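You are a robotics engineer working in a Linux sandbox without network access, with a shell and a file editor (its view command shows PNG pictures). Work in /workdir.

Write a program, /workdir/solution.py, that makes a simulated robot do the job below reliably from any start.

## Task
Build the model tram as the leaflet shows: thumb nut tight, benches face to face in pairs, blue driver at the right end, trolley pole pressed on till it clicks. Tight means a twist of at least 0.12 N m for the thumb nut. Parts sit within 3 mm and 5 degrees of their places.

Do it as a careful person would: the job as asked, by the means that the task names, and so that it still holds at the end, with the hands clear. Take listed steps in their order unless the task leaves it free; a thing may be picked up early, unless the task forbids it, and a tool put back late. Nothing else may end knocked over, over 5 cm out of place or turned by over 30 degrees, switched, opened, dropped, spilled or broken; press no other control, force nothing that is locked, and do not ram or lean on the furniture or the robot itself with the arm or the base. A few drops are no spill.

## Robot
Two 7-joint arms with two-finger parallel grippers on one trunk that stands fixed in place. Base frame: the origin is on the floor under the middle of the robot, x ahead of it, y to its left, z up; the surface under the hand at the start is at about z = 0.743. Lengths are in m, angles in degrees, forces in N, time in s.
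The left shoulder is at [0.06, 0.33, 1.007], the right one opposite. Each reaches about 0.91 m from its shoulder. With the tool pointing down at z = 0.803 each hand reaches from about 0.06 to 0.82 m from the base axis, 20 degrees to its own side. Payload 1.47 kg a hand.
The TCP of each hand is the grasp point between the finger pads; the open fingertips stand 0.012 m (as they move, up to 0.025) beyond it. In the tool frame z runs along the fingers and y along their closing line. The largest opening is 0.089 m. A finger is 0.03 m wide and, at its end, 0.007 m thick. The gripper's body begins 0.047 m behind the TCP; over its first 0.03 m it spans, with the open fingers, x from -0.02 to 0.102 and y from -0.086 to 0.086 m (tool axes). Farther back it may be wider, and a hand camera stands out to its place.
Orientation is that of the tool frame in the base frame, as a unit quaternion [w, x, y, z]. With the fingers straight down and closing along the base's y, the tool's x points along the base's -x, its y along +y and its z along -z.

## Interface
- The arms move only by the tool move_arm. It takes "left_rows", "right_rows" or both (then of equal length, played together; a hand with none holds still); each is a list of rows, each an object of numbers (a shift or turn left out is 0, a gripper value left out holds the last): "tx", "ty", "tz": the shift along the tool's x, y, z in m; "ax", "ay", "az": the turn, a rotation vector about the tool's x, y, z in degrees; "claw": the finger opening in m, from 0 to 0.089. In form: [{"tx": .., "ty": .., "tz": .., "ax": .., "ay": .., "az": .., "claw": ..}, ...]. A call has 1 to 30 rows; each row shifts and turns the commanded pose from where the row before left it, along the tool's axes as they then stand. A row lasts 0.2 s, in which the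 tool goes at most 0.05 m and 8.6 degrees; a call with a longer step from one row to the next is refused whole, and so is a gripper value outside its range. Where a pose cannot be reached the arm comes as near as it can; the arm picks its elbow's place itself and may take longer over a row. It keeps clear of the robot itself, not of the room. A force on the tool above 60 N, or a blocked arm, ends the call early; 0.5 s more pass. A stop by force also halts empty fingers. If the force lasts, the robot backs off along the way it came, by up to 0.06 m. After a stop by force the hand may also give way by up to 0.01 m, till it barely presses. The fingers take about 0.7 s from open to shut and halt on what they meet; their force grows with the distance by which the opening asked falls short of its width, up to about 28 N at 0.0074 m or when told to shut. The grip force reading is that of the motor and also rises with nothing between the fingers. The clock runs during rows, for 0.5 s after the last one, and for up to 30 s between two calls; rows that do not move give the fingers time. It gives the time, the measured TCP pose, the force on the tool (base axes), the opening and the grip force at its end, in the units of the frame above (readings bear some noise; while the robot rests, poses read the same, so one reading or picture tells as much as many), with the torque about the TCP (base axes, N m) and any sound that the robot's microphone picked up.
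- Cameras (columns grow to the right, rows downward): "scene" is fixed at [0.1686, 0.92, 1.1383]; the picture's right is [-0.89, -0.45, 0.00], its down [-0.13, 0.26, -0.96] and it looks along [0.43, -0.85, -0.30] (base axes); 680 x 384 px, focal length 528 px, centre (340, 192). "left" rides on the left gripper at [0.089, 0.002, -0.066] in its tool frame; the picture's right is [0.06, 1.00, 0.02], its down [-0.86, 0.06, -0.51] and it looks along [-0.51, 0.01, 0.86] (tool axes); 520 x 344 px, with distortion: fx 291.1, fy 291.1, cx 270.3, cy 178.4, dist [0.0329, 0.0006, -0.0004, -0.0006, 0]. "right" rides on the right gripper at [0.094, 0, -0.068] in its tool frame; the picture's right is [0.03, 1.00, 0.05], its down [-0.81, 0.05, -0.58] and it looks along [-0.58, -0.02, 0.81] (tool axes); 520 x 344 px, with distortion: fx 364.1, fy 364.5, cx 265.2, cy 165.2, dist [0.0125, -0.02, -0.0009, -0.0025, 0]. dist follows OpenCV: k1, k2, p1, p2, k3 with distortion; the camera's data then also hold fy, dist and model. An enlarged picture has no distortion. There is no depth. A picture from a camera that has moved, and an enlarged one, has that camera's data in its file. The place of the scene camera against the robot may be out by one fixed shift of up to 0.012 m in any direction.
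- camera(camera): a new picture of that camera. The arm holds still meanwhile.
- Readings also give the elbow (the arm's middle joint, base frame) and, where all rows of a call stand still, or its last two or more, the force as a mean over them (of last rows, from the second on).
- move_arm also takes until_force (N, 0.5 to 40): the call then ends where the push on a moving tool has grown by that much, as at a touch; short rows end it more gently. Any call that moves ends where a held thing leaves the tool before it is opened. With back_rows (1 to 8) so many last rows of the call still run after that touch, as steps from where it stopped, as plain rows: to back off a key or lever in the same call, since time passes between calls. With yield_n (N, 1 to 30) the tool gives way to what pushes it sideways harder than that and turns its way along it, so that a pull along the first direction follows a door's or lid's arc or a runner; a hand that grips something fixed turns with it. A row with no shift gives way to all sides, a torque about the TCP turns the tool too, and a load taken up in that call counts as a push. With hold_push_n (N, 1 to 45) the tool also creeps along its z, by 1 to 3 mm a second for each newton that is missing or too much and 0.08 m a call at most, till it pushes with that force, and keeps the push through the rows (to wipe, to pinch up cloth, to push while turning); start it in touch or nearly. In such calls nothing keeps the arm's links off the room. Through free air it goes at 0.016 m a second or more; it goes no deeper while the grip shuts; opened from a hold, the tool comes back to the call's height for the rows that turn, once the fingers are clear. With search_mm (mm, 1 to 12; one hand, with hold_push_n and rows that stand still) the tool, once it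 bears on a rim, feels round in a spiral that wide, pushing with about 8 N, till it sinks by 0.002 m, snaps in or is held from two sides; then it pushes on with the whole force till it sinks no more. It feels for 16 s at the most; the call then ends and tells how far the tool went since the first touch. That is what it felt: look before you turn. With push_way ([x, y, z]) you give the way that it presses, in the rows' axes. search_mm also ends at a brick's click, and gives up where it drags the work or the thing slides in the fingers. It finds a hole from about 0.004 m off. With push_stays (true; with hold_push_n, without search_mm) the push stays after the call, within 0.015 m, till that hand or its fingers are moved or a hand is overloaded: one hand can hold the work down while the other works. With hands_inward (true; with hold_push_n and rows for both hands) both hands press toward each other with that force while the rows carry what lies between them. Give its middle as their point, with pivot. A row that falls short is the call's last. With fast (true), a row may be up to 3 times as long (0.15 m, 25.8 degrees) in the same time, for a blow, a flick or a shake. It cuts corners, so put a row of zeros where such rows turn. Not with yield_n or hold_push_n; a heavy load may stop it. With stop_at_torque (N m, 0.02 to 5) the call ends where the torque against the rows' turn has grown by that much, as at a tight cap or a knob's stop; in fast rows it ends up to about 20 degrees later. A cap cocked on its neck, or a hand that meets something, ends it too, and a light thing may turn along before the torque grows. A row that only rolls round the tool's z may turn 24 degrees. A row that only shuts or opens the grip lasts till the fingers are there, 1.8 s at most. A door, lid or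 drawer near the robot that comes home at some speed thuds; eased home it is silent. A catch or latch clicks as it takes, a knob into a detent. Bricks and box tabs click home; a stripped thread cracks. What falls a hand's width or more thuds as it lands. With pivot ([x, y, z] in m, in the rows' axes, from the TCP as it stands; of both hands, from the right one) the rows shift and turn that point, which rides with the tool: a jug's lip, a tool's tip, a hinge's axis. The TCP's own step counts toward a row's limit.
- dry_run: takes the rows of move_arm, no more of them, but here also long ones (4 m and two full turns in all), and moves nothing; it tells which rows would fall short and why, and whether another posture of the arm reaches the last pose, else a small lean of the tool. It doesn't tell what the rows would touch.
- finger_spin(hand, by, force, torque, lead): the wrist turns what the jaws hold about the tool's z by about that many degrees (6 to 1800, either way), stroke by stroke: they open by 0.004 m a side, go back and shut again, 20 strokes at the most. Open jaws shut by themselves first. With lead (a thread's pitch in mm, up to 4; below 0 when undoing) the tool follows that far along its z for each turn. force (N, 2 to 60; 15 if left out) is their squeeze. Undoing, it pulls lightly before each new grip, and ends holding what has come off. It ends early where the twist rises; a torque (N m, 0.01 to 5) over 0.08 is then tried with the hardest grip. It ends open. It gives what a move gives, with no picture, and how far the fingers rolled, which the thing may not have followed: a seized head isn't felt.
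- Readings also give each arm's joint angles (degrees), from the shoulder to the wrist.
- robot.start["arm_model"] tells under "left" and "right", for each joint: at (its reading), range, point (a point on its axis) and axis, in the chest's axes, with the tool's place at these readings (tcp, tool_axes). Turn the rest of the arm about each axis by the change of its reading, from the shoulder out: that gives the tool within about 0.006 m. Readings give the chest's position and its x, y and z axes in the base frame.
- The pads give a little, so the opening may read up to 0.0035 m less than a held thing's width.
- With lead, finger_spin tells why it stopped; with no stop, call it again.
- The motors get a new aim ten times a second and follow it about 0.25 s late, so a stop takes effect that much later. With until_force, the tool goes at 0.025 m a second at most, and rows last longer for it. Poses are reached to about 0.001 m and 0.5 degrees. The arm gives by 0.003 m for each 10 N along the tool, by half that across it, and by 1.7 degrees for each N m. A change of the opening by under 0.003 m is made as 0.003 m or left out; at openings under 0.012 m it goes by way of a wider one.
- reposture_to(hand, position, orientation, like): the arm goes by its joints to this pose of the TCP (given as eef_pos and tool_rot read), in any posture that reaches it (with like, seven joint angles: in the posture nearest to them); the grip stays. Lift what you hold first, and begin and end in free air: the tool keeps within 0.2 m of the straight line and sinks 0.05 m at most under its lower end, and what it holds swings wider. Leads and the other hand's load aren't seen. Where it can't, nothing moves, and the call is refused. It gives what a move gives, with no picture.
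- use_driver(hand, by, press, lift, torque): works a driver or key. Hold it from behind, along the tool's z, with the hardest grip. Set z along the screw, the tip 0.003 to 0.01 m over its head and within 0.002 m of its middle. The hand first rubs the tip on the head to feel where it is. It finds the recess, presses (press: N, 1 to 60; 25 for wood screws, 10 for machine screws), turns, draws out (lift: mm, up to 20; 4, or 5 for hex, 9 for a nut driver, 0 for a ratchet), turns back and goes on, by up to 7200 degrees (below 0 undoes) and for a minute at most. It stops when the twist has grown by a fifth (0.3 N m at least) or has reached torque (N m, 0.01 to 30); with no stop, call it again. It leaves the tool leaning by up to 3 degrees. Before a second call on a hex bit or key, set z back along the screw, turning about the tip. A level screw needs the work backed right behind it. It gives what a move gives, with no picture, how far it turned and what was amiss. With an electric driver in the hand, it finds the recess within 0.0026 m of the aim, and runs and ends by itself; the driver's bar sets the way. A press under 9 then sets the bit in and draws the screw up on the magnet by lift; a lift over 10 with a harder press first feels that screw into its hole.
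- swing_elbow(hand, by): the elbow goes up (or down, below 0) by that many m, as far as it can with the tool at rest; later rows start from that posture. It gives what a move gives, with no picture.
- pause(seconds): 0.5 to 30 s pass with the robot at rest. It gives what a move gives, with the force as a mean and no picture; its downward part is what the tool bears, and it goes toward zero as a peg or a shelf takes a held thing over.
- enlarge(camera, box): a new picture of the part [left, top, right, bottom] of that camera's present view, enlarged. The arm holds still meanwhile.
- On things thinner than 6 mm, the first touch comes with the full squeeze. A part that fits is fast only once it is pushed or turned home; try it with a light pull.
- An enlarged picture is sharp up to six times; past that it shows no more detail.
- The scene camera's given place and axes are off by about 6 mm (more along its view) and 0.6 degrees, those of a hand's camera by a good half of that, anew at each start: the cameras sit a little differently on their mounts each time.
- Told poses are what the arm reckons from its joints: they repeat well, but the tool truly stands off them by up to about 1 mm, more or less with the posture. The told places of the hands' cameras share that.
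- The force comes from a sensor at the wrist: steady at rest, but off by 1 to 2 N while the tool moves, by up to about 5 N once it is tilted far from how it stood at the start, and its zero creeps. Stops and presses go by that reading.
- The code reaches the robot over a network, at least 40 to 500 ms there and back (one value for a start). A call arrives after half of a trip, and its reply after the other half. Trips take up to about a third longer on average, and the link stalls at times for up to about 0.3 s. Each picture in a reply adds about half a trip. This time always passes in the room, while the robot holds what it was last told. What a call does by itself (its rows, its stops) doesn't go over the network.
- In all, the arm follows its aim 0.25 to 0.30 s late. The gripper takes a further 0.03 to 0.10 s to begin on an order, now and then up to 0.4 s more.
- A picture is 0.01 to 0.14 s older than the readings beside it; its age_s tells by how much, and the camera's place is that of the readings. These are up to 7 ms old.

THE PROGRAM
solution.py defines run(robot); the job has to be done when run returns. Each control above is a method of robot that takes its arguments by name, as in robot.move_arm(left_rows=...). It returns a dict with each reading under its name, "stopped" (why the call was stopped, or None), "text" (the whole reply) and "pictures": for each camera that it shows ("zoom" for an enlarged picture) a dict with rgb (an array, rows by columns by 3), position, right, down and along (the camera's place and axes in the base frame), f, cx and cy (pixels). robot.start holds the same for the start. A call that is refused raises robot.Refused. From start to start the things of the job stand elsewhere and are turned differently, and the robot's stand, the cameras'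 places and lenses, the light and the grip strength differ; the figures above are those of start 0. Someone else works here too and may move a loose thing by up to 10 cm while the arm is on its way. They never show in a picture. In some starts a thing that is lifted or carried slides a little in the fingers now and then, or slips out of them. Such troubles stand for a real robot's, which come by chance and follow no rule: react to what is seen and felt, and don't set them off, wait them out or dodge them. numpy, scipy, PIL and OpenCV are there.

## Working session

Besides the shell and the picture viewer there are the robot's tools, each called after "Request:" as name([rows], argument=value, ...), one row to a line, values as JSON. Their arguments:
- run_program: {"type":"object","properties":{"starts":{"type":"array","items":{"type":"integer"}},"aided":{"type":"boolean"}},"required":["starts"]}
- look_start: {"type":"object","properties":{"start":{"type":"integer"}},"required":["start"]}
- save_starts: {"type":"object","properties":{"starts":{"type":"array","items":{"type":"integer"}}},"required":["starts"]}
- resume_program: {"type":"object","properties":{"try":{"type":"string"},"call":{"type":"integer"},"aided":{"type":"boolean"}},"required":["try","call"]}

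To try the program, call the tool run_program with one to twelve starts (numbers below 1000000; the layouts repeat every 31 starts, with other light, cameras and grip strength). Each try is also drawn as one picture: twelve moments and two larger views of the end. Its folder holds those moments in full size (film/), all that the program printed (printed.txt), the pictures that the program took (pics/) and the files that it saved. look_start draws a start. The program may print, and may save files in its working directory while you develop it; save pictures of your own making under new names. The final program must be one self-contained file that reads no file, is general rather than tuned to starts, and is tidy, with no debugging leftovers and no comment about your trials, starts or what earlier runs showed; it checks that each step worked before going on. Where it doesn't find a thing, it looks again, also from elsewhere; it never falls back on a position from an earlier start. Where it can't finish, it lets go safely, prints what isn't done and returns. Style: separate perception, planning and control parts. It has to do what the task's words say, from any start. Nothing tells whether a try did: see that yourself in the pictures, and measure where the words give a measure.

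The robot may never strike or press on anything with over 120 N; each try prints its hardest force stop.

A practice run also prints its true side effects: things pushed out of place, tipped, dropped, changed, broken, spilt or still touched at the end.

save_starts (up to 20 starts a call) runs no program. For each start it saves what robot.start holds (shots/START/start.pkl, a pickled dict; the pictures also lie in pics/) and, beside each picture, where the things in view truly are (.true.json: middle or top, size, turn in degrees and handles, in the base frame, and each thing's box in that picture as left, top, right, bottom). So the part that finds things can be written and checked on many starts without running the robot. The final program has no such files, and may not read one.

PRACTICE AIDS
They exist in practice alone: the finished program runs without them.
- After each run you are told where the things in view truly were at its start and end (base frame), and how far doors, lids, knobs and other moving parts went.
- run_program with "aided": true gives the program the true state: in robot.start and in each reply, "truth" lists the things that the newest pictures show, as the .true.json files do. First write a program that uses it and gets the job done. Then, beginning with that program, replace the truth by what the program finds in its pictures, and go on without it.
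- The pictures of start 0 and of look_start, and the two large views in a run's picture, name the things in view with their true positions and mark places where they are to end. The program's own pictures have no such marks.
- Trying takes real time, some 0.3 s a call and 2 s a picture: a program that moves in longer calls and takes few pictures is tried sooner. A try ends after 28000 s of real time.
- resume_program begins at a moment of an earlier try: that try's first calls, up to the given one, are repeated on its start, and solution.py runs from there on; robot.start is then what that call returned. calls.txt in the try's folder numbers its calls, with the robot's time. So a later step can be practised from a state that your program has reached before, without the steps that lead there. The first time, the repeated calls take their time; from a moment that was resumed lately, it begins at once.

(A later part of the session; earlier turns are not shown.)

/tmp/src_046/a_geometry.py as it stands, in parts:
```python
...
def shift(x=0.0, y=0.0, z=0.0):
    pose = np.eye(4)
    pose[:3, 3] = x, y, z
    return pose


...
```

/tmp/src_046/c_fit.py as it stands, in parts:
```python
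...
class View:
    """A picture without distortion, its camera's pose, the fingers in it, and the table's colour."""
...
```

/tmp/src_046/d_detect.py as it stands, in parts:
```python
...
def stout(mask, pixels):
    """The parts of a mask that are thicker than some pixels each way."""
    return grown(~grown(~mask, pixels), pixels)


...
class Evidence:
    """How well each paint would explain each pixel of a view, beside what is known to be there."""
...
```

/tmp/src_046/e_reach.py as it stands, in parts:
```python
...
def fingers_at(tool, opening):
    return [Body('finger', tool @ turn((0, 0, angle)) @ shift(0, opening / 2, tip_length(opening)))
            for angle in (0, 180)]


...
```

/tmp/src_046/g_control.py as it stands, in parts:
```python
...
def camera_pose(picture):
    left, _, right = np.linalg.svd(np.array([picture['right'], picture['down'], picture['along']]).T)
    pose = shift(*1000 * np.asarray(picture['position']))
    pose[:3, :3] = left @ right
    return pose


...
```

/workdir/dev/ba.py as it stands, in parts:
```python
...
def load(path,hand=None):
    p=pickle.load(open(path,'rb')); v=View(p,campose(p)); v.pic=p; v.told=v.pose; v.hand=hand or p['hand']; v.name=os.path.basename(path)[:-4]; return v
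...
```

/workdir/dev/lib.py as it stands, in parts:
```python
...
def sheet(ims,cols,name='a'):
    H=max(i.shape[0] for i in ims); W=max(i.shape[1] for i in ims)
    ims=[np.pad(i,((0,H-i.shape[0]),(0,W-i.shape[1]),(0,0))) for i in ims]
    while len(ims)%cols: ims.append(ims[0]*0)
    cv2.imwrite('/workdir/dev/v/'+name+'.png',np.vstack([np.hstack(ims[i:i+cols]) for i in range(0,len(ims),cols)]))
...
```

```bash
cd /workdir; cat src/e_reach.py; sed -n 150,260p src/a_geometry.py; cat dev/log.py dev/drop.py
```

```text
# ======================================================================================
# Planning: what an arm reaches, and ways that keep the hand off things
# ======================================================================================

SIDES = {'left': 1, 'right': -1}
OTHER = {'left': 'right', 'right': 'left'}
WIDEST = 88.5
DOWN = np.diag([1.0, -1.0, -1.0, 1.0])


def shoulder(side):
    return np.array([60.0, 330.0 * SIDES[side], 1007.0])


class Posture:
    """How an arm with its elbow up stands for each of an array of tool poses."""
    UPPER, FORE, FORE_KINK, OFFSET, HAND = 297.7, 351.2, np.radians(12.75), 76.0, 247.0

    def __init__(self, poses, side):
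        along = poses[..., :3, 2]
        flange = poses[..., :3, 3] - self.HAND * along - shoulder(side)
        outward = unit(np.cross(along, np.cross(Z, flange)))
        for _ in range(6):
            wrist = flange - self.OFFSET * outward
            length = np.clip(norm(wrist), 100, self.UPPER + self.FORE - 0.01)[..., None]
            dip = np.arccos((length ** 2 + self.FORE ** 2 - self.UPPER ** 2) / (2 * length * self.FORE))
            way, hinge = unit(wrist), unit(np.cross(Z, wrist))
            self.forearm = way * np.cos(dip + self.FORE_KINK) + np.cross(hinge, way) * np.sin(dip + self.FORE_KINK)
            axis = np.cross(self.forearm, along)
            sense = np.where(dot(axis, hinge) < -0.1, -1.0, 1.0)
            outward = unit(outward + 1.5 * unit(np.cross(along, axis * sense)))
        self.wrist, self.stretch = wrist + shoulder(side), norm(wrist)
        self.bend = (sense * np.degrees(np.arccos(np.clip(dot(self.forearm, along), -1, 1))))[..., 0]
        self.roll = heading((dot(poses[..., :3, 0], outward), dot(poses[..., :3, 1], outward)))[..., 0]
        self.twist = heading((dot(axis * sense, hinge), dot(axis * sense, np.cross(hinge, self.forearm))))[..., 0]

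    @property
    def strain(self):
        """Zero in comfort, growing toward the arm's limits, and infinite past them."""
        def past(value, easy, limit):
            return np.maximum(0, (value - easy) / (limit - easy))

        shares = np.array([past(self.stretch, 615, 647), past(self.stretch, 260, 170),
                           past(np.abs(self.roll), 125, 165), past(self.bend, 125, 160)])
        return np.where(shares.max(0) < 1, 3 * (shares ** 2).sum(0) + 3 * np.minimum(1, past(self.bend, 22, 5)), np.inf)


def within_reach(poses, side):
    """Tool poses drawn in toward the shoulder as far as the arm's length asks."""
    posture, poses = Posture(poses, side), poses.copy()
    poses[..., :2, 3] -= unit((posture.wrist - shoulder(side))[..., :2]) * np.maximum(0, posture.stretch - 644)[..., None]
    return poses


def tip_length(opening):
    """How far the fingertips stand beyond the TCP."""
    return np.sqrt(54.7 ** 2 - (opening / 2 - 9.4) ** 2) - 29.7


def fingers_at(tool, opening):
    return [Body('finger', tool @ turn((0, 0, angle)) @ shift(0, opening / 2, tip_length(opening)))
            for angle in (0, 180)]


def lean_and_yaw(pose, side, roll=None):
    """A tool's lean off the vertical, and its yaw counted on from the middle of the wrist's range."""
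    lean = swing(-Z, pose[:3, 2])
    posture = Posture(pose, side)
    near = heading(posture.wrist - shoulder(side)) + (posture.roll if roll is None else roll)
    return np.r_[lean[:2], near + wrap(heading((turn(-lean) @ pose)[:3, 0]) - near)]


def sweep(start, goal, side, roll):
    """Poses on the straight line between two, turning the way that the wrist allows."""
    first, last = np.r_[start[:3, 3], lean_and_yaw(start, side, roll)], np.r_[goal[:3, 3], lean_and_yaw(goal, side)]
    count = int(max(norm((last - first)[:3]) / 40, norm((last - first)[3:]) / 8)) + 2
    return np.array([shift(*p[:3]) @ turn((*p[3:5], 0)) @ turn(Z * p[5]) @ DOWN
                     for p in np.linspace(first, last, count)])


class Hand:
    """The room that a gripper takes at an opening: as a shape, and as points on fingers, body and wrist."""
    BODY = [block((-22, 30), 106, (-80, -47), 'white'), block(74, 106, (-150, -80), 'white'),
            block((-57, -31), 32, (-122, -80), 'finger'), block((73, 113), 40, (-102, -62), 'finger'),
            Solid([(x, y, z) for x, z in ((37, -120), (37, -140), (85, -90), (85, -105)) for y in (-9, 9)], 'finger')]
    WRIST = rod(96, (-295, -150), 'white', sides=8)

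    def __init__(self, opening):
        pieces = [[solid.moved(finger.pose) for finger in fingers_at(np.eye(4), opening)]
                  for solid in SHAPES['finger'].solids]
        self.shape = Shape([*sum(pieces, []), *self.BODY, self.WRIST])
        self.fingers = np.vstack([solid.skin(4) for solid in sum(pieces[:3], [])])
        self.body = np.vstack([solid.skin(14) for solid in pieces[3] + self.BODY])
        self.wrist = self.WRIST.skin(30)


@functools.cache
def hand_at(opening):
    return Hand(min(opening, WIDEST))


def waiting_pose(table, side):
    """Where a hand waits while the other one works: as far out to its side as walls allow."""
    spots = [np.r_[apply(turn(Z * SIDES[side] * angle), X * 370)[:2] + shoulder(side)[:2], table.level + 230]
             for angle in range(55, -5, -5)]
    return shift(*next((spot for spot in spots if table.wall_gap(spot) > 110), spots[-1])) @ DOWN


class Terrain:
    """The heights of the things on the table, each spread sideways by a few margins."""
    CELL, CORNER, CELLS = 2.0, np.array([0.0, -1000.0]), np.array([700, 1000])
    TALLEST_LOOSE = 60.0

    def __init__(self, table, bodies):
        self.table = table
        self.other_hand = {side: waiting_pose(table, other)[:2, 3] + (20, 0) for side, other in OTHER.items()}
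        self.top = np.full(self.CELLS[::-1], table.level, np.float32)
        pieces = [apply(body.pose, solid.points) for body in bodies for solid in body.shape.solids if solid.paint]
        for points in sorted(pieces, key=lambda points: points[:, 2].max()):
            cv2.fillConvexPoly(self.top, cv2.convexHull(self.cells(points)), float(points[:, 2].max()))
        self.spread = {margin: cv2.dilate(self.top, np.ones((margin + 1,) * 2, np.uint8)) for margin in (2, 8, 22, 40)}

    def cells(self, points):
        return np.clip(np.rint((points[..., :2] - self.CORNER) / self.CELL), 0, self.CELLS - 1).astype(np.int32)

    def height(self, points, margin=2):
        cells = self.cells(points)
        return self.spread[margin][cells[..., 1], cells[..., 0]]

    def above(self, points, margin):
        return (points[..., 2] - self.height(points, margin)).min(-1)

    def free_radius(self, points):
        empty = cv2.distanceTransform((self.top < self.table.level + 1).astype(np.uint8), cv2.DIST_L2, 5)
        cells = self.cells(points)
        return np.minimum(self.CELL * empty[cells[..., 1], cells[..., 0]], self.table.edge_gap(points) - 25)

    def headroom(self, poses, opening, side, margins=(2, 8)):
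        """How far tool poses could sink before hand or forearm meet something; far below zero where they cannot be."""
        below, beside = self._room(poses, opening, side, margins)
        return np.where(beside > 0, below, -1000)

    def _room(self, poses, opening, side, margins):
        """The room below hand and forearm, and beside them toward the walls and the other hand."""
        hand, posture = hand_at(round(opening)), Posture(poses, side)
        ring = np.array([(0, 0, -55), *[apply(turn(Z * angle), (55, 0, -35)) for angle in range(0, 360, 45)]])
        arm = np.concatenate([apply_each(poses, hand.wrist),
                              *[(posture.wrist - back * posture.forearm)[..., None, :] + ring for back in (0, 90, 180)]], -2)
        body = apply_each(poses, hand.body)
        below = np.min([self.above(apply_each(poses, hand.fingers), margins[0]),
                        self.above(body, margins[1]) - 5, self.above(arm, 22) - 10], 0)
        beside = np.min([self.table.wall_gap(body).min(-1) + 10, self.table.wall_gap(arm).min(-1) - 15,
                         *[norm(points[..., :2] - self.other_hand[side]).min(-1) - 115 for points in (body, arm)]], 0)
        return below, beside

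    def route(self, arm, goal):
        """Poses from an arm's present one to a goal, or None. They arch over things; a well-held load is kept low."""
        poses, opening, load = sweep(arm.aim, goal, arm.side, arm.roll), arm.opening, arm.load
        room, beside = self._room(poses, opening, arm.side, (22, 22))
        lowest, stays_low = apply_each(poses, hand_at(round(opening)).fingers), load and load.examined
        if load:
            lowest = np.concatenate([lowest, apply_each(poses @ load.pose, load.shape.skin)], -2)
            room = np.minimum(room, self.above(lowest, 40) - 2 - load.shape.radius / 10)
        if len(poses) > 2 and not stays_low:
            room = np.minimum(room, lowest[..., 2].min(-1) - self.table.level - self.TALLEST_LOOSE)
        if room.min() < -250 or beside.min() < min(0, beside[0]) - 5:
            return None
        needed = maximum_filter1d(poses[:, 2, 3] - room + 14, 3)
        arch = np.minimum(np.maximum.accumulate(needed), np.maximum.accumulate(needed[::-1])[::-1])
        poses[:, 2, 3] = grey_closing(needed, 3) if stays_low and len(poses) > 3 else np.maximum(poses[:, 2, 3], arch)
        poses = within_reach(poses, arm.side)
        return [poses[0], *poses, poses[-1], goal]
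        self.paints = np.array([PAINT[s.paint] for s in solids if s.paint])
        self.groups = np.array([s.group for s in solids])
        planes, edges = zip(*[s.faces_and_edges() for s in solids])
        self.first = np.cumsum([0] + [len(p) for p in planes])
        offsets = np.cumsum([0] + [len(s.points) for s in solids])
        self.planes = np.vstack(planes)
        self.vertices = np.vstack([s.points for s in solids])
        self.edges = np.vstack([e + (v, v, f, f) for e, v, f in zip(edges, offsets, self.first)])
        self.hollow = self.edges[:, 2] >= self.first[len(self.paints)]
        self.smooth = (self.planes[self.edges[:, 2], :3] * self.planes[self.edges[:, 3], :3]).sum(1) > 0.85
        points = self.vertices[:offsets[len(self.paints)]]
        self.hull = points[ConvexHull(points).vertices]
        self.low, self.high = points.min(0), points.max(0)
        self.middle = (self.low + self.high) / 2
        self.radius = norm(self.hull - self.middle).max()

    def skin(self):
        return np.vstack([solid.skin(np.clip(self.radius / 10, 3, 25)) for solid in self.solids if solid.paint])

    def cast(self, eye, rays):
        """Distance, surface normal and paint where unit rays from one eye first hit."""
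        depth, normal, paint = np.full(len(rays), np.inf), np.zeros((len(rays), 3)), np.zeros(len(rays), int)
        slabs = (np.array([self.low, self.high])[:, None] - eye) / (rays + 1e-12)
        near = np.flatnonzero(np.maximum(slabs.min(0).max(1), 0) < slabs.max(0).min(1))
        if not len(near):
            return depth, normal, paint
        slope = (self.planes[:, :3] @ rays[near].T + 1e-12).astype(np.float32)
        reach = -(self.planes @ np.r_[eye, 1]).astype(np.float32)[:, None] / slope
        entry, leave = np.where(slope < 0, reach, -np.inf), np.where(slope > 0, reach, np.inf)
        ranges = list(zip(self.first, self.first[1:]))
        t_in = np.array([entry[a:b].max(0) for a, b in ranges])
        t_out = np.array([leave[a:b].min(0) for a, b in ranges])
        count = len(self.paints)
        t = t_in[:count]
        for cut in range(count, len(ranges)):
            akin = self.groups[:count, None] == self.groups[cut]
            t = np.where(akin & (t > t_in[cut] - 0.01) & (t < t_out[cut]), t_out[cut], t)
        t = np.where((t < t_out[:count] - 0.01) & (t > 0), t, np.inf)
        best = t.min(0)
        hit = np.isfinite(best)
        plane = (reach[:, hit] == best[hit]).argmax(0)
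        depth[near], paint[near] = best, self.paints[t.argmin(0)]
        normal[near[hit]] = self.planes[plane, :3] * -np.sign(slope[plane, np.flatnonzero(hit)])[:, None]
        return depth, normal, paint

    def outline(self, eye):
        """The edges that may show from an eye, as pairs of vertex numbers."""
        facing = (self.planes @ np.r_[eye, 1] > 0)[self.edges[:, 2:]]
        sharp = ~self.smooth & (facing.any(1) | self.hollow)
        return self.edges[sharp | (~self.hollow & (facing[:, 0] != facing[:, 1])), :2]

    def distance(self, points):
        """A lower bound of each point's distance from the pieces, below zero inside."""
        height, count = self.planes[:, :3] @ points.T + self.planes[:, 3:], len(self.paints)
        each = np.array([height[a:b].max(0) for a, b in zip(self.first, self.first[1:])])
        return np.maximum(each[:count].min(0), -each[count:].min(0, initial=np.inf))


class Assembly(Shape):
    """The shape of several bodies that move as one."""

    def __init__(self, members):
        super().__init__([solid.moved(body.pose, k) for k, body in enumerate(members) for solid in body.shape.solids])
        self.members = members


class Body:
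    """A shape at a pose."""

    def __init__(self, kind, pose, shape=None):
        self.kind, self.pose, self.shape = kind, pose, shape or SHAPES[kind]
        self.examined = False

    def at(self, pose):
        return Body(self.kind, pose, self.shape)

    def members(self):
        if isinstance(self.shape, Assembly):
            return [member.at(self.pose @ member.pose) for member in self.shape.members]
        return [self]

    def is_same(self, other):
        return self.kind == other.kind and norm(self.middle - other.middle) < 11

    def penetrates(self, other):
        """Whether more of it lies inside another body than errors of fitting explain."""
        return (other.shape.distance(apply(inv(other.pose) @ self.pose, self.shape.skin)) < -1.2).mean() > 0.03

    @property
    def middle(self):
        return apply(self.pose, self.shape.middle)

    @property
    def hull(self):
        return apply(self.pose, self.shape.hull)

    def surroundings(self, margin):
        return (self.hull[:, None] + margin * np.vstack([np.eye(3), -np.eye(3)])).reshape(-1, 3)


def cast(bodies, eye, rays):
    """Distance, normal, paint and body number (-1 for none) of each ray's first hit."""
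    depth, normal = np.full(len(rays), 1e5), np.tile(Z, (len(rays), 1))
    paint, owner = np.full(len(rays), PAINT['table']), np.full(len(rays), -1)
    for number, body in enumerate(bodies):
        rotation = body.pose[:3, :3]
        d, n, p = body.shape.cast(apply(inv(body.pose), eye), rays @ rotation)
        first = d < depth
        depth[first], normal[first], paint[first], owner[first] = d[first], n[first] @ rotation.T, p[first], number
    return depth, normal, paint, owner


# ---------------- dev logging ----------------
import pickle, time, traceback, sys, base64, zlib
np.set_printoptions(precision=2,suppress=True,linewidth=220)
_L={'n':0,'t':0,'views':[],'truth':{}}
def log(*a): print(f"[{_L['n']} {_L['t']:.0f}s]",*a,file=_L['f'],flush=True)
class Proxy:
    def __init__(s,r): s._r=r; s.start=r.start; s.Refused=r.Refused
    def __getattr__(s,name):
        def call(**k):
            _L['n']+=1
            try: r=getattr(s._r,name)(**k)
            except s.Refused as e: log('REFUSED',name,e); raise
            _L['t']=r.get('time_s',_L['t']); tr=r.get('truth'); _L['last']=r
            if tr: _L['truth']=tr; _L['truths'].append((_L['n'],tr))
            std=('time_s','left_','right_','chest','truth','left joints allow','right joints allow')
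            extra=[l for l in r['text'].splitlines() if l.strip() and not l.startswith(std)]
            if name in('finger_spin',) or name=='dry_run' and 'every row is in reach' not in r['text'] or name=='move_arm' and (r['stopped'] and 'until_force' not in k and 'stop_at_torque' not in k or any(w in ' '.join(extra) for w in ('heard','reach','left the','leant','search','slid'))): log('   <',name,' | '.join(extra)[:420])
            if name=='reposture_to': log('   reposture',k['hand'],np.round(k['like']),'from',_L['job'].rig.arms[k['hand']].joints.round(),'to',np.round(r[k['hand']+'_joint angles']),'miss',1000*(np.array(r[k['hand']+'_eef_pos'])-k['position']),extra)
            if 'right_elbow' in r: _L['elbow']=min(_L.get('elbow',0),r['right_elbow'][1])
            if 'hold_push_n' in k: log('   < pushed',k['hold_push_n'],*[(r[s+'_ft_force'],r[s+'_eef_pos'][2]) for s in SIDES if s+'_rows' in k])
            return r
        return call
def _wrap(cls,name,before=None,after=None):
    old=getattr(cls,name)
    def new(*a,**k):
        if before: before(*a,**k)
        r=old(*a,**k)
        if after: after(r,*a,**k)
        return r
    setattr(cls,name,new)
def _pack(b): return b and (b.kind,b.pose,None if b.shape is SHAPES.get(b.kind) else [(s.points,s.paint) for s in b.shape.solids],b.examined)
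def _unpack(p):
    if not p: return None
    b=Body(p[0],p[1],p[2] and Shape([Solid(*s) for s in p[2]])); b.examined=p[3]; return b
def _state(job):
    w=job.world; t=w.table
    return dict(loose=[_pack(b) for b in w.loose],model={k:_pack(b) for k,b in w.model.items()},reserved=[_pack(b) for b in w.reserved],table=(t.level,t.frame,t.low,t.high,_pack(t.leaflet)),
      arms={s:dict(aim=a.aim,correction=a.correction,green=a.green,load=_pack(a.load),width=a.width) for s,a in job.rig.arms.items()})
def _restore(job,st):
    w=job.world; t=w.table; w.loose=[_unpack(p) for p in st['loose']]; w.model={k:_unpack(p) for k,p in st['model'].items()}; w.reserved=[_unpack(p) for p in st['reserved']]
    t.level,t.frame,t.low,t.high,l=st['table']; t.leaflet=_unpack(l)
    for s,d in st['arms'].items(): job.rig.arms[s].__dict__.update(d); job.rig.arms[s].load=_unpack(d['load'])
def _pic(v,a,*_):
    v.n=_L['n']; _L['views'].append(dict(n=v.n,side=a.side,f=v.f,cx=v.centre[0]+.5,cy=v.centre[1]+.5,pose=v.pose,tool=a.pose,opening=a.opening,green=v.green,tag=sys._getframe(2).f_code.co_name,state=_state(_L['job']),truth=_L['truth']))
_wrap(Arm,'picture',after=_pic)
def _fit(r,f,body,views,*a,**k):
    who=sys._getframe(2).f_code.co_name
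    if who!='__init__':
        g=gap(f.pose,body.pose,body.shape.middle); log(f'    fit {who} {body.kind} q={f.quality:.2f} n={f.count}',f.axes.T@g)
_wrap(Fit,'__init__',after=_fit)
_wrap(World,'note',before=lambda w,b: log('    note',b.kind,b.middle.round(),round(heading(b.pose[:,0])),b.pose[2,:3]))
_wrap(Job,'__init__',after=lambda r,j,*a: _L.update(job=j))
_wrap(Job,'move',before=lambda j,p,seat=None: p and log('PLAN',seat and seat.name,p.side,p.body.kind,p.body.middle.round(),f'cost {p.cost:.1f} w{p.width} lean {angle_between((p.body.pose@p.grip)[:3,2],-Z):.0f}','up',p.body.pose[2,:3].round(1),p.manner.upper() if p.manner!='exact' else 'seat' if p.goal is None else f'handover {p.goal[:3,3].round()}' if p.onward else f'{p.goal[:3,3].round()} {p.goal[2,:3].round(1)} to {angle_between((p.goal@p.grip)[:3,2],-Z):.0f}'))
_wrap(Job,'recover',before=lambda j,s: log('SETBACK',s[-1],len(s)))
_wrap(Job,'advance',before=lambda j,s: _L['states'].__setitem__(_L['n'],_state(j)))
_wrap(Hands,'_height',after=lambda r,h,a,s: log(f'  HEIGHT {s.name} {r:.2f} F',a.force,'T',a.torque,'off',apply(inv(h.world.place_of(s)),a.carried.pose[:3,3])))
_wrap(Hands,'_grasp',after=lambda r,h,a,p: log(f'  grasp {a.opening:.1f}/{p.width}',gap(a.load.pose,inv(p.grip)),a.force))
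_wrap(Arm,'settle',after=lambda r,a,g,t=3: t>1 and log('    settled',gap(a.pose,g),'offset',a.offset))
_wrap(Eyes,'_calibrate',after=lambda r,e,a,f: log('CAL',a.side,round(r,2),gap(a.correction,np.eye(4))))
_wrap(Table,'outline',after=lambda r,T: log('TABLE',round(heading(T.frame[:,0]),1),T.frame[:2,3],T.low,T.high,T.leaflet and T.leaflet.middle))
_wrap(Arm,'twist',before=lambda a,*_,**k: setattr(a,'_f',a.force),after=lambda r,a,an,*_,**k: (k or an==4) and log('    spun',a.pose[:3,3],round(a.opening,1),a._f,a.force,a.torque,a.roll,a.stopped and a.stopped[:17],_L['last'][OTHER[a.side]+'_ft_force']))
_wrap(Arm,'feel',after=lambda r,a,g,s,f=4: a.load and s<2 and log('    felt',r,f'{a.pose[2,3]-g[2,3]:.2f} above goal; xy',(a.pose-g)[:2,3],'F',a.force))
_wrap(Hands,'_slip_in',after=lambda r,h,a,s,e,l,_: log('    slipped in: F',a.force,'at',apply(inv(h.world.place_of(s)),a.carried.pose[:3,3])))
_wrap(Eyes,'_pin_down',after=lambda r,e,k,s,sp,kn: (log('  PIN',k,s.round(),round(sp),r and (r.middle.round(),r.pose[2,:3].round(2)),round(_L.get('score',0),2)),_L['pins'].append(([v['n'] for v in _L['views'][-3:]],k,s,sp,[_pack(b) for b in kn],_pack(r)))))
_wrap(Sighting,'__init__',after=lambda r,s,*a,**k: _L.update(score=s.score))
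_wrap(Eyes,'floor_skew',after=lambda r,*a: log(f'SKEW {r:.2f}'))
_ms=mark_strength
def mark_strength(*a):
    r=_ms(*a); log('    mark',a[1].kind,r); return r
_sw=swivelled
def swivelled(v,p):
    r=_sw(v,p); log('    swivel',gap(r,p.pose)[5],'to place',gap(r,_L['job'].world.place_of(SEATS[-1]))[5]); return r
_run=run
def run(robot):
    _L.update(f=open('log.txt','w'),states={},n=0,views=[],truths=[],pins=[]); t0=time.time()
    try:
        if 'STATE' in globals():
            _L['n']=STATE_N; job=Job(Proxy(robot)); _restore(job,pickle.loads(zlib.decompress(base64.b64decode(STATE))))
            if 'experiment' in globals(): experiment(job)
            else:
                try:
                    for seat in SEATS:
                        if seat.name not in job.world.model: job.persist(functools.partial(job.advance,seat))
                    job.persist(functools.partial(job.hands.press_on,SEATS[-1]),5)
                except GiveUp as e: print('Giving up',e)
                job.finish()
        else: _run(Proxy(robot))
    except Exception:
        log(traceback.format_exc()); print(traceback.format_exc()[-1200:])
    finally:
        log('END real',round(time.time()-t0),'cpu',round(time.process_time()),'elbow',_L.get('elbow'))
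        pickle.dump(_L['views'],open('views.pkl','wb')); pickle.dump(_L['states'],open('states.pkl','wb')); pickle.dump(_L['pins'],open('pins.pkl','wb'))
# dev only: lets go of a carried part at a random point, once for each seat, to practise the recovery
_D={'rng':None,'done':set(),'seat':None}
_travel=Arm.travel
def _dropping_travel(arm,poses,table):
    rng=_D['rng']=_D['rng'] or (_D['seat'] and np.random.default_rng(int(abs(table.level*1000))))
    if arm.load and _D['seat'] and _D['seat'] not in _D['done']:
        _D['done'].add(_D['seat'])
        if rng.random()<DROP_RATE:
            k=int(rng.integers(3,len(poses)+1)) if len(poses)>3 else len(poses); part=list(poses[:k])
            if k>3: _travel(arm,part[:-2],table); part=part[-2:]
            if rng.random()<.5: part[-1]=shift(z=10)@part[-1]@turn(rng.uniform(-15,15,3)*(1,1,0))
            rows=rows_through(arm.aim,part,25)+[{}]*3; rows[max(0,len(rows)-6)]['claw']=min(.088,arm.opening/1000+.02); arm.aim=part[-1]
            arm.play(rows); log('DROPPED',arm.load.kind,arm.carried.middle.round(),k,len(poses)); arm.stopped='left the tool'; arm.check_grip()
    _travel(arm,poses,table)
Arm.travel=_dropping_travel
DROP_RATE=0.25
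_wrap(Job,'advance',before=lambda j,s:_D.update(seat=s.name))
```

```bash
cd /workdir; ls runs | tail -14; grep -h SKEW runs/046*/log.txt | head -30; df -h /workdir | tail -1; free -m
```

```text
045_start29
045_start30
046_start101
046_start103
046_start104
046_start106
046_start107
046_start109
046_start110
046_start20
046_start29
046_start93
046_start94
046_start95
[564 1033s] SKEW -2.24
[572 1046s] SKEW -0.11
[425 707s] SKEW -0.32
[578 1167s] SKEW 0.04
[821 1350s] SKEW 0.07
[434 782s] SKEW -0.54
[497 876s] SKEW -0.19
[712 1295s] SKEW -0.45
[500 922s] SKEW -0.42
[370 590s] SKEW -0.21
/dev/vda        252G  4.5G   77G   6% /
               total        used        free      shared  buff/cache   available
Mem:            3984         293        3748          13         132        3691
Swap:              0           0           0
```

```bash
cd /workdir; cat dev/lg.sh; grep -v "fit \|note" runs/046_start95/log.txt | cut -c1-220 | head -70; ls runs/046_start95 runs/046_start95/pics | head -30
```

```text
#!/bin/bash
# lg.sh RUN lo hi [exclude-regex] [width]
awk -F'[][ ]' -v a=$2 -v b=$3 '$2>=a && $2<=b' /workdir/runs/$1/log.txt | grep -v -E "settled|reposture|${4:-XXXX}" | sed 's/  */ /g; s/array//g; s/\[ /[/g' | cut -c1-${5:-170}
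[3 8s]    reposture right [ -2. -42.  -0. 116.  -0.  87. 178.] from [  83.  -42.  -64.  116.  -37.   87. -151.] to [-28. -13.  22. 107.   5.  85. 173.] miss [-0.1  0.2  0.3] []
[4 12s]    < move_arm right hand out of reach, approached as far as the arm can: row 12 (row 12: joint 7 at its end (1 is at the shoulder); short by 0.002 m and 6.0 degrees)
[4 12s] SETBACK the right arm fell short 1
[7 22s]    reposture right [  -3. -111.    0.  115.   -0.  155. -119.] from [-145. -111.   26.  115.   86.  155.  175.] to [ -69.  -28.   51.  113.   21.   86. -138.] miss [0.5 0.1 0.3] []
[10 27s] REFUSED reposture_to it found no way there; nothing moved
[11 28s]    < move_arm right hand out of reach, approached as far as the arm can: row 3 (row 3: joint 2, 7 at its end (1 is at the shoulder); short by 0.001 m and 3.0 degrees)
[11 28s] SETBACK the right arm fell short 1
[14 36s]    reposture right [  -4. -114.   -0.  120.    0.  153.  117.] from [ 133. -114.  -29.  120.  -83.  153. -175.] to [-76. -37.  53. 118.  28.  87.  90.] miss [-0.3  0.  -0.5] []
[17 48s]    reposture right [  -5.  -78.    0.  126.    0.  107. -132.] from [-103.  -78.   58.  126.   60.  107.  175.] to [  38.  -25.  -35.  122.  -14.   79. -118.] miss [ 0.13  0.22 -0.14] []
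[20 52s]    reposture right [  -5.  -22.   -0.  133.    0.   67. -100.] from [ 31. -22. -32. 133. -12.  67. -90.] to [ -2. -20.  -2. 123.  -1.  77. -99.] miss [ 0.12  0.35 -0.28] []
[33 78s]    reposture left [  4. -19.  -0. 116.  12.  64. -44.] from [ 32. -19. -23. 116.   3.  64. -39.] to [ 16. -16. -10. 103.   9.  75. -42.] miss [ 0.19 -0.1   0.32] []
[39 86s]    reposture left [  -9.  -17.   -0.  114.   25.   67. -104.] from [  22.  -17.  -25.  114.   17.   67. -102.] to [  -2.  -13.   -7.  101.   23.   80. -103.] miss [-0.09  0.04  0.17] []
[48 101s]    reposture right [ 25. -10.   0. 109. -17.  70. 103.] from [-23. -10.  44. 109. -11.  70. 100.] to [ 14.  -5.  10.  96. -17.  82. 102.] miss [-0.35 -0.07  0.49] []
[56 114s]    reposture right [  3. -26.  -0. 126.  21.  59. -86.] from [ 32. -26. -23. 126.   9.  59. -80.] to [ 16. -22. -10. 113.  16.  71. -82.] miss [-0.31 -0.01 -0.28] []
[62 120s] TABLE -3.0 [329.91 147.56] [    0.  -1097.4] [912.73 506.86] [905.3  -20.99 887.5 ]
[77 143s]    reposture right [ 47. -19.   0. 147. -25.  18.  46.] from [ -8. -19.  54. 147.   2.  18.  29.] to [ 36. -18.  10. 140. -19.  32.  42.] miss [-0.12 -0.14  0.38] []
[85 154s] CAL right 736.27 [ 1.75 -2.67  0.26  0.06  0.25 -0.27]
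[88 161s] SETBACK the right arm fell short 1
[90 163s] SETBACK the right arm fell short 1
[92 165s]    < move_arm stops so far: 1, the hardest at 72 N | stopped in row 4 (right hand): the force on the tool passed its limit at 72 N (the readings are from after the stop); the commanded pose is now the measured 
[92 165s] SETBACK the right arm was stopped: stopped in row 4 (right hand): the force on the tool passed its limit at 72 N (the readings are from after the stop); the commanded pose is now the measured one 1
[94 167s] SETBACK the right arm fell short 1
[96 169s] SETBACK the right arm fell short 1
[100 178s]    reposture left [ 40. -23.   0.  98. -22.  77. 131.] from [-56. -23.  80.  98.   2.  77. 117.] to [ 24.   2.  17.  82. -23.  92. 132.] miss [-0.06 -0.44  0.37] ['stops so far: 1, the hardest at 72 N']
[118 208s]    reposture right [ 17. -21.   0. 100. -11.  76. 105.] from [-56. -21.  58. 100.  10.  76.  91.] to [  8.  -4.   8.  84. -10.  88. 105.] miss [ 0.4 -0.4  0.2] ['stops so far: 1, the hardest at 72 N']
[124 218s] TABLE -3.0 [332.01 207.21] [   0.   -886.59] [915.86 447.27] [903.68 -24.38 887.5 ]
[140 242s]    reposture right [ 44.  43.   0.  62.  -3.  92. -15.] from [ 26.  43.  32.  62. -23.  92.  -4.] to [ 44.  43.   0.  46.  -3. 103. -14.] miss [ 0.19  0.08 -0.48] ['stops so far: 1, the hardest at 72 N']
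[145 249s] CAL right 736.17 [ 1.7  -2.74  0.42  0.05  0.28 -0.32]
[158 272s]    reposture left [29. 23.  0. 92. 10. 75. 58.] from [-4. 23. 41. 92. -4. 75. 67.] to [22. 18.  9. 82.  8. 86. 60.] miss [ 0.08 -0.52  0.26] ['stops so far: 1, the hardest at 72 N']
[169 287s] CAL left 736.53 [ 1.01 -1.25 -1.16 -0.    0.33  0.23]
[169 287s] TABLE -2.5 [331.78 266.3 ] [   0.   -952.98] [933.28 385.08] [1195.66  334.3   880.85]
[172 291s]    reposture left [  44.   16.    0.  105.   -5.   62. -109.] from [   7.   16.   41.  105.  -17.   62. -100.] to [  42.   10.    2.   97.   -6.   72. -109.] miss [ 0.06 -0.49  0.38] ['stops so far: 1, the har
[193 339s]    reposture left [  -9.  -38.   -0.  115.   25.   66. -105.] from [ 71. -38. -59. 115. -15.  66. -77.] to [  10.  -13.  -16.  101.   20.   78. -101.] miss [ 0.18 -0.27  0.81] ['stops so far: 1, the hardest at
[203 356s]    reposture right [ 30.  -1.   0.  99. -21.  75. 122.] from [-32.  -1.  60.  99. -21.  75. 125.] to [ 28.   2.   2.  85. -21.  86. 122.] miss [ 0.34 -0.43  0.26] ['stops so far: 1, the hardest at 72 N']
[224 382s]    reposture right [  1. -35.  -0. 128.  23.  57. -96.] from [ 54. -35. -40. 128.  -5.  57. -77.] to [  4. -23.  -2. 116.  22.  71. -95.] miss [ 0.44 -0.1  -0.19] ['stops so far: 1, the hardest at 72 N']
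[240 405s]     mark plinth 0.0019672944
[240 405s] PLAN None right bench [ 614. -132.  751.] cost 2.4 w24 lean 0 up [ 0. -0.  1.] [ 560. -280.  736.] [ 0. -0.  1.] to 0
[252 441s]   grasp 24.1/24 [0.14 0.   0.45 0.   0.34 0.  ] [-0.1  0.2  0.9]
[258 451s]     felt True 4.78 above goal; xy [ 0.94 -0.04] F [-0.1  0.   0.2]
[260 454s] PLAN None left plinth [647.  53. 768.] cost 0.6 w20 lean 0 up [ 0. -0.  1.] [600.  20. 736.] [0. 0. 1.] to 0
[271 475s]   grasp 19.9/20 [ 0.51  0.   -0.61  0.    0.2   0.  ] [-0.9 -0.4  0. ]
[277 486s]     felt True 5.38 above goal; xy [0.08 0.24] F [ 0.3  0.3 -8.2]
runs/046_start95:
calls.txt
film
film.png
log.txt
pics
printed.txt
solution.py

runs/046_start95/pics:
000_left.json
000_left.png
000_right.json
000_right.png
000_scene.json
000_scene.png
038_zoom.json
038_zoom.png
048_zoom.json
048_zoom.png
054_zoom.json
054_zoom.png
065_zoom.json
065_zoom.png
076_zoom.json
076_zoom.png
080_zoom.json
080_zoom.png
088_zoom.json
088_zoom.png
```

```bash
cd /workdir; head -c 1500 runs/046_start95/calls.txt; echo; cat runs/046_start95/printed.txt; sed -n 84,100p runs/046_start95/calls.txt | cut -c1-200
```

```text
1 0.1 s dry_run
2 1.3 s move_arm
3 8.5 s reposture_to
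4 12.4 s move_arm
5 12.6 s dry_run
6 13.7 s move_arm
7 21.5 s reposture_to
8 25.7 s move_arm
9 26.8 s move_arm
10 28.5 s move_arm
11 28.7 s dry_run
12 29.9 s move_arm
13 35.9 s reposture_to
14 40.0 s move_arm
15 41.2 s move_arm
16 47.8 s reposture_to
17 49.7 s move_arm
18 50.9 s move_arm
19 52.5 s reposture_to
20 55.2 s move_arm
21 57.5 s move_arm
22 57.7 s dry_run
23 61.0 s move_arm
24 64.4 s move_arm
25 67.7 s move_arm
26 69.3 s move_arm
27 69.5 s enlarge
28 70.4 s dry_run
29 73.8 s move_arm
30 76.1 s move_arm
31 77.2 s move_arm
32 78.5 s reposture_to
33 80.8 s move_arm
34 82.3 s move_arm
35 82.7 s enlarge
36 83.7 s dry_run
37 84.8 s move_arm
38 86.2 s reposture_to
39 88.8 s move_arm
40 88.9 s enlarge
41 89.8 s dry_run
42 92.3 s move_arm
43 94.9 s move_arm
44 95.1 s dry_run
45 98.2 s move_arm
46 99.3 s move_arm
47 101.0 s reposture_to
48 103.1 s move_arm
49 103.3 s enlarge
50 104.0 s dry_run
51 107.2 s move_arm
52 109.8 s move_arm
53 111.7 s move_arm
54 112.8 s move_arm
55 114.1 s reposture_to
56 116.1 s move_arm
57 116.3 s enlarge
58 116.8 s dry_run
59 118.7 s move_arm
60 120.1 s move_arm
61 120.3 s enlarge
62 121.0 s dry_run
63 123.7 s move_arm
64 124.0 s dry_run
65 127.9 s move_arm
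66 131.1 s move_arm
67 131.3 s enlarge
68 131.7 s dry_run
69 135.1 s move_arm
70 135.3 s enlarge
71 135.7 s dry_run
72 139.1 s move_arm
73 139.3 s enlarge
74 139.7 s dry_run
75 140.8 s move_arm
76 142.6 s reposture_to
77 146.1 s move_arm
78
Setback: the right arm fell short
Setback: the right arm fell short
Setback: the right arm fell short
Setback: the right arm fell short
Setback: the right arm was stopped: stopped in row 4 (right hand): the force on the tool passed its limit at 72 N (the readings are from after the stop); the commanded pose is now the measured one
Setback: the right arm fell short
Setback: the right arm fell short
84 154.0 s enlarge
85 154.5 s dry_run
86 158.4 s move_arm
87 161.1 s move_arm
88 161.4 s dry_run
89 163.3 s move_arm
90 163.5 s dry_run
91 165.0 s move_arm
92 165.2 s dry_run
93 167.1 s move_arm
94 167.4 s dry_run
95 169.3 s move_arm
96 169.5 s dry_run
97 174.2 s move_arm
98 175.4 s move_arm
99 178.2 s reposture_to
100 179.7 s move_arm
```

View /workdir/runs/046_start95/film.png

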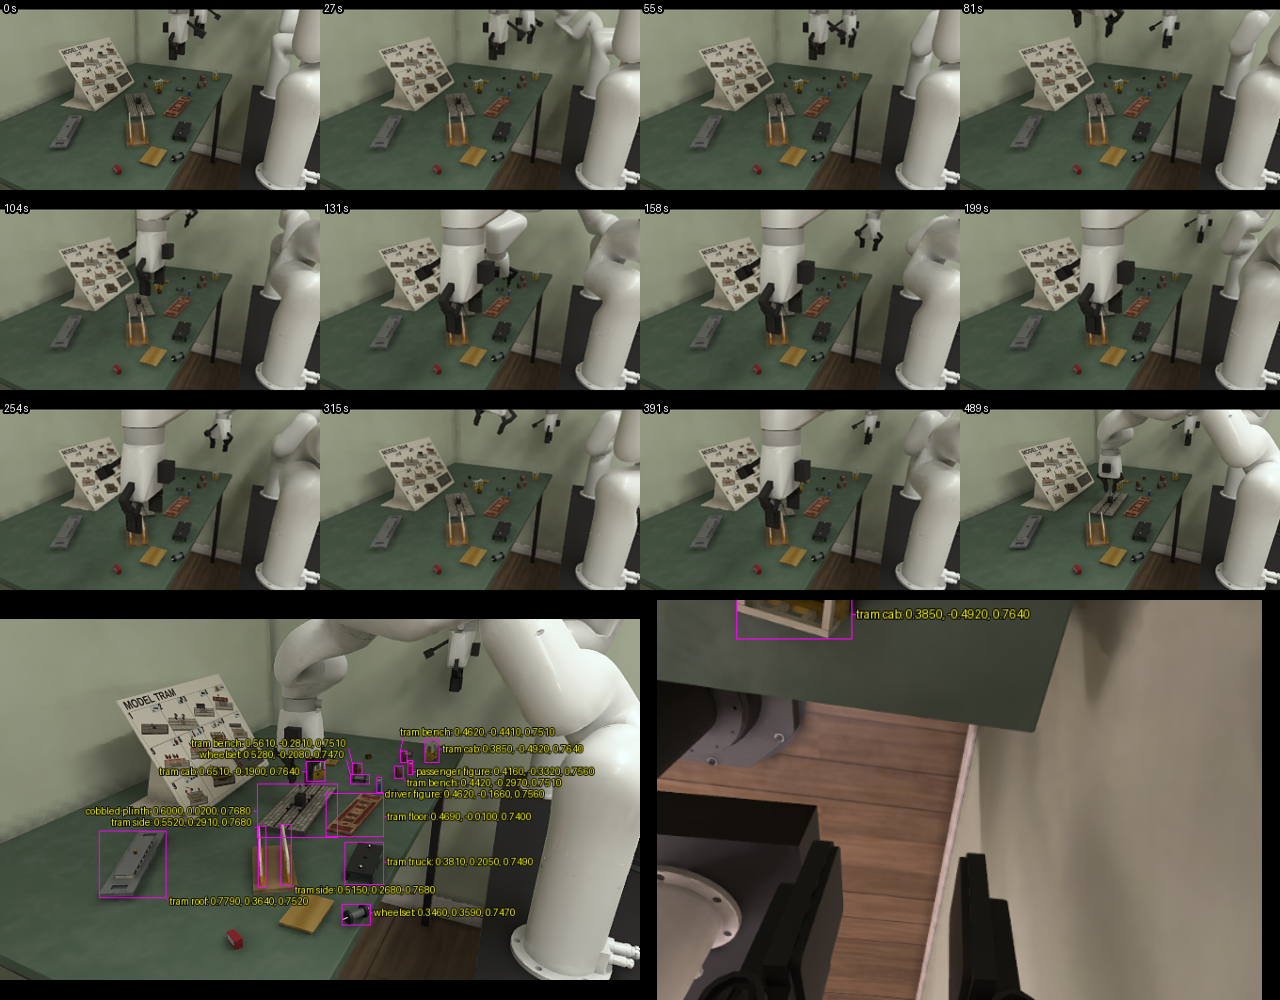

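Request:
save_starts(starts=[95])

```text
shots/95: start.pkl, pics/000_scene.true.json, pics/000_right.true.json, pics/000_left.true.json
```

```bash
cd /workdir; cat dev/rv.py; ls runs/046_start95/pics | grep png | tr '\n' ' '; cat runs/046_start95/pics/038_zoom.json; python3 - <<'E'
import pickle
s=pickle.load(open('shots/95/start.pkl','rb'))
print({k:v for k,v in s.items() if k.startswith(('left','right'))})
print([ (j['range']) for j in s['arm_model']['right']['joints']] if 'joints' in s['arm_model']['right'] else s['arm_model']['right'].keys())
E
```

```text
# run views: from rv import *; R=Run('016'); v=R.view(246); v.world, v.arm
from lib import *
def _unpack(p):
    if not p: return None
    b=Body(p[0],p[1].copy(),p[2] and Shape([Solid(*s) for s in p[2]])); b.examined=p[3]; return b
def world_of(st):
    t=Table(0); w=World(t); w.loose=[_unpack(p) for p in st['loose']]; w.model={k:_unpack(p) for k,p in st['model'].items()}; w.reserved=[_unpack(p) for p in st['reserved']]
    t.level,t.frame,t.low,t.high,l=st['table']; t.leaflet=_unpack(l); return w
class Run:
    def __init__(s,name):
        s.dir=sorted(glob.glob(f'/workdir/runs/{name}') or glob.glob(f'/workdir/runs/{name}*'))[0]; s.meta={d['n']:d for d in pickle.load(open(s.dir+'/views.pkl','rb'))}; s.states=pickle.load(open(s.dir+'/states.pkl','rb'))
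        fs=sorted(glob.glob(s.dir+'/pics/*zoom.png'),key=lambda f:int(os.path.basename(f).split('_')[0])); s.files=dict(zip(s.meta,fs[len(fs)-len(s.meta):]))
        if abs(len(fs)-len(s.meta))>1: print('pictures',len(fs),'views',len(s.meta))
    def view(s,n):
        d=dict(s.meta[n]); d['rgb']=cv2.imdecode(d['png'],1) if 'png' in d else cv2.imread(s.files[n])[...,::-1].copy()
        v=View(d,d['pose'],fingers_at(d['tool'],d['opening']),d['green']); v.n=n; v.tag=d['tag']; v.side=d['side']; v.tool=d['tool']; v.opening=d['opening']; v.world=world_of(d['state']); v.truth=d['truth']; v.arm=d['state']['arms'][v.side]
        l=_unpack(v.arm['load']); v.held=l and l.at(v.tool@l.pose); return v
if __name__=='__main__':
    R=Run(sys.argv[1]); ims=[]; ns=[]
    for a in sys.argv[2:]:
        if '-' in a: lo,hi=map(int,a.split('-')); ns+=[n for n in R.meta if lo<=n<=hi]
        else: ns.append(int(a))
    for n in ns:
        v=R.view(n); im=overlay(v,[] if os.environ.get('RAW') else [b for b in v.world.bodies()+[v.held] if b and b.kind!='leaflet'],scale=1,text=f'{n} {v.tag} {v.side}')
        k=float(os.environ.get('K',1)); ims.append(cv2.resize(im,None,fx=k,fy=k,interpolation=cv2.INTER_AREA))
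    sheet(ims,min(len(ims),int(3/k)))
000_left.png 000_right.png 000_scene.png 038_zoom.png 048_zoom.png 054_zoom.png 065_zoom.png 076_zoom.png 080_zoom.png 088_zoom.png 091_zoom.png 095_zoom.png 100_zoom.png 104_zoom.png 107_zoom.png 127_zoom.png 132_zoom.png 135_zoom.png 149_zoom.png 152_zoom.png 157_zoom.png 160_zoom.png 163_zoom.png 167_zoom.png 172_zoom.png 175_zoom.png 183_zoom.png 187_zoom.png 192_zoom.png 195_zoom.png 199_zoom.png 202_zoom.png 210_zoom.png 211_zoom.png 212_zoom.png 213_zoom.png 214_zoom.png 215_zoom.png 216_zoom.png 221_zoom.png 222_zoom.png 223_zoom.png 224_zoom.png 226_zoom.png 231_zoom.png 232_zoom.png 242_zoom.png 243_zoom.png 244_zoom.png 248_zoom.png 249_zoom.png 250_zoom.png 251_zoom.png 253_zoom.png 254_zoom.png 255_zoom.png 256_zoom.png 257_zoom.png 258_zoom.png 259_zoom.png 264_zoom.png 265_zoom.png 266_zoom.png 267_zoom.png 274_zoom.png 275_zoom.png 279_zoom.png 288_zoom.png 297_zoom.png 309_zoom.png 317_zoom.png {"position": [0.468, 0.1609, 1.1976], "right": [0.9461, -0.0305, 0.3227], "down": [-0.0953, -0.9777, 0.187], "along": [0.3098, -0.2077, -0.9278], "f": 300.4, "cx": 269.7, "cy": 175.3, "age_s": 0.013}{'left_eef_pos': [0.4581, 0.0647, 1.0003], 'left_tool_rot': [0.0, 0.0, 1.0, 0.0], 'left_ft_force': [0.0, 0.0, 0.0], 'left_ft_torque': [0.0, 0.0, 0.0], 'left_opening': 0.0888, 'left_grip_force': 0.0, 'left_joint angles': [25.2, 0.6, 8.5, 110.8, -0.1, 68.7, -146.2], 'left_elbow': [0.1061, 0.3, 1.2991], 'right_eef_pos': [0.4752, -0.3476, 1.0362], 'right_tool_rot': [0.001, 0.0, 1.0, -0.001], 'right_ft_force': [0.0, 0.0, 0.0], 'right_ft_torque': [0.0, 0.0, 0.0], 'right_opening': 0.0888, 'right_grip_force': 0.1, 'right_joint angles': [83.0, -42.0, -63.5, 116.0, -36.9, 86.7, -150.7], 'right_elbow': [0.0851, -0.513, 1.24]}
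dict_keys(['at', 'range', 'point', 'axis', 'slides', 'tcp', 'tool_axes'])
```

```bash
cd /workdir/dev; cat lib.py | head -60; cat > t33.py <<'E'
from lib import *
import json
d='/workdir/runs/046_start95/pics/'
ims=[]
greens={}
for k,n in enumerate(['038','048','054','065','076','080']):
    j=json.load(open(d+n+'_zoom.json')); j['rgb']=cv2.imread(d+n+'_zoom.png')[...,::-1].copy()
    side='left' if k<3 else 'right'
    v=View(j,camera_pose(j),fingers_at(shift(z=3000),88),greens.get(side)); greens[side]=v.green
    e=Evidence(v,[])
    im=j['rgb'].copy(); ims.append(im.copy()); im[stout(e.table,6)]=(im[stout(e.table,6)]*.5+(0,0,127)).astype(np.uint8); ims.append(im); print(n,v.green)
ims=[cv2.resize(i,None,fx=.62,fy=.62,interpolation=cv2.INTER_AREA) for i in ims]
sheet(ims,4)
E
python3 t33.py
```

```text
import sys, pickle, glob, time, os
np_files=os.environ.get('SRC')
def _load(files):
    for f in files: exec(compile(open(f).read(),f,'exec'),globals())
if os.path.exists('/workdir/src/b_kit.py') and not os.environ.get('M0'): _load(sorted(glob.glob('/workdir/src/*.py')))
else: _load(['/workdir/src/a_geometry.py','/workdir/dev/models0.py','/workdir/src/c_fit.py'])
np.set_printoptions(precision=2,suppress=True,linewidth=200)
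def campose(pic):
    P=np.eye(4); U,_,Vt=np.linalg.svd(np.array([pic['right'],pic['down'],pic['along']]).T); P[:3,:3]=U@Vt; P[:3,3]=np.array(pic['position'])*1000; return P
def overlay(view,bodies,others=(),scale=2,text=''):
    im=(255*(view.rgb[...,::-1]/255.)**.6).astype('u1'); im=cv2.resize(im,None,fx=scale,fy=scale,interpolation=cv2.INTER_CUBIC)
    for b in bodies:
        fing=view.fingers; view.fingers=[f for f in fing if f is not b]
        t=Trace(view,b,[o for o in [*bodies,*others] if o is not b],1.3); view.fingers=fing
        if not len(t.points): continue
        s=t.support(b.pose)
        for p,q in zip(t.pixels,s):
            x,y=np.rint((p+.5)*scale-.5).astype(int); im[y:y+1+(scale>1),x:x+1+(scale>1)]=(0,255,0) if q>.5 else (255,0,255)
    cv2.putText(im,text,(3,12),0,0.45,(0,255,255),1)
    return im
def sheet(ims,cols,name='a'):
    H=max(i.shape[0] for i in ims); W=max(i.shape[1] for i in ims)
    ims=[np.pad(i,((0,H-i.shape[0]),(0,W-i.shape[1]),(0,0))) for i in ims]
    while len(ims)%cols: ims.append(ims[0]*0)
    cv2.imwrite('/workdir/dev/v/'+name+'.png',np.vstack([np.hstack(ims[i:i+cols]) for i in range(0,len(ims),cols)]))
def load_views(path):
    out=[]
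    for d in pickle.load(open(path,'rb')):
        d['rgb']=cv2.imdecode(d['png'],1); v=View(d,d['pose'],fingers_at(d['tool'],d['opening'])); v.tag=d['tag']; v.side=v.hand=d['side']; v.told=d['pose']; v.tool=d['tool']; out.append(v)
    return out
038 [70.55 84.45 68.93]
048 [70.55 84.45 68.93]
054 [70.55 84.45 68.93]
065 [67.98 79.65 63.65]
076 [67.98 79.65 63.65]
080 [67.98 79.65 63.65]
```

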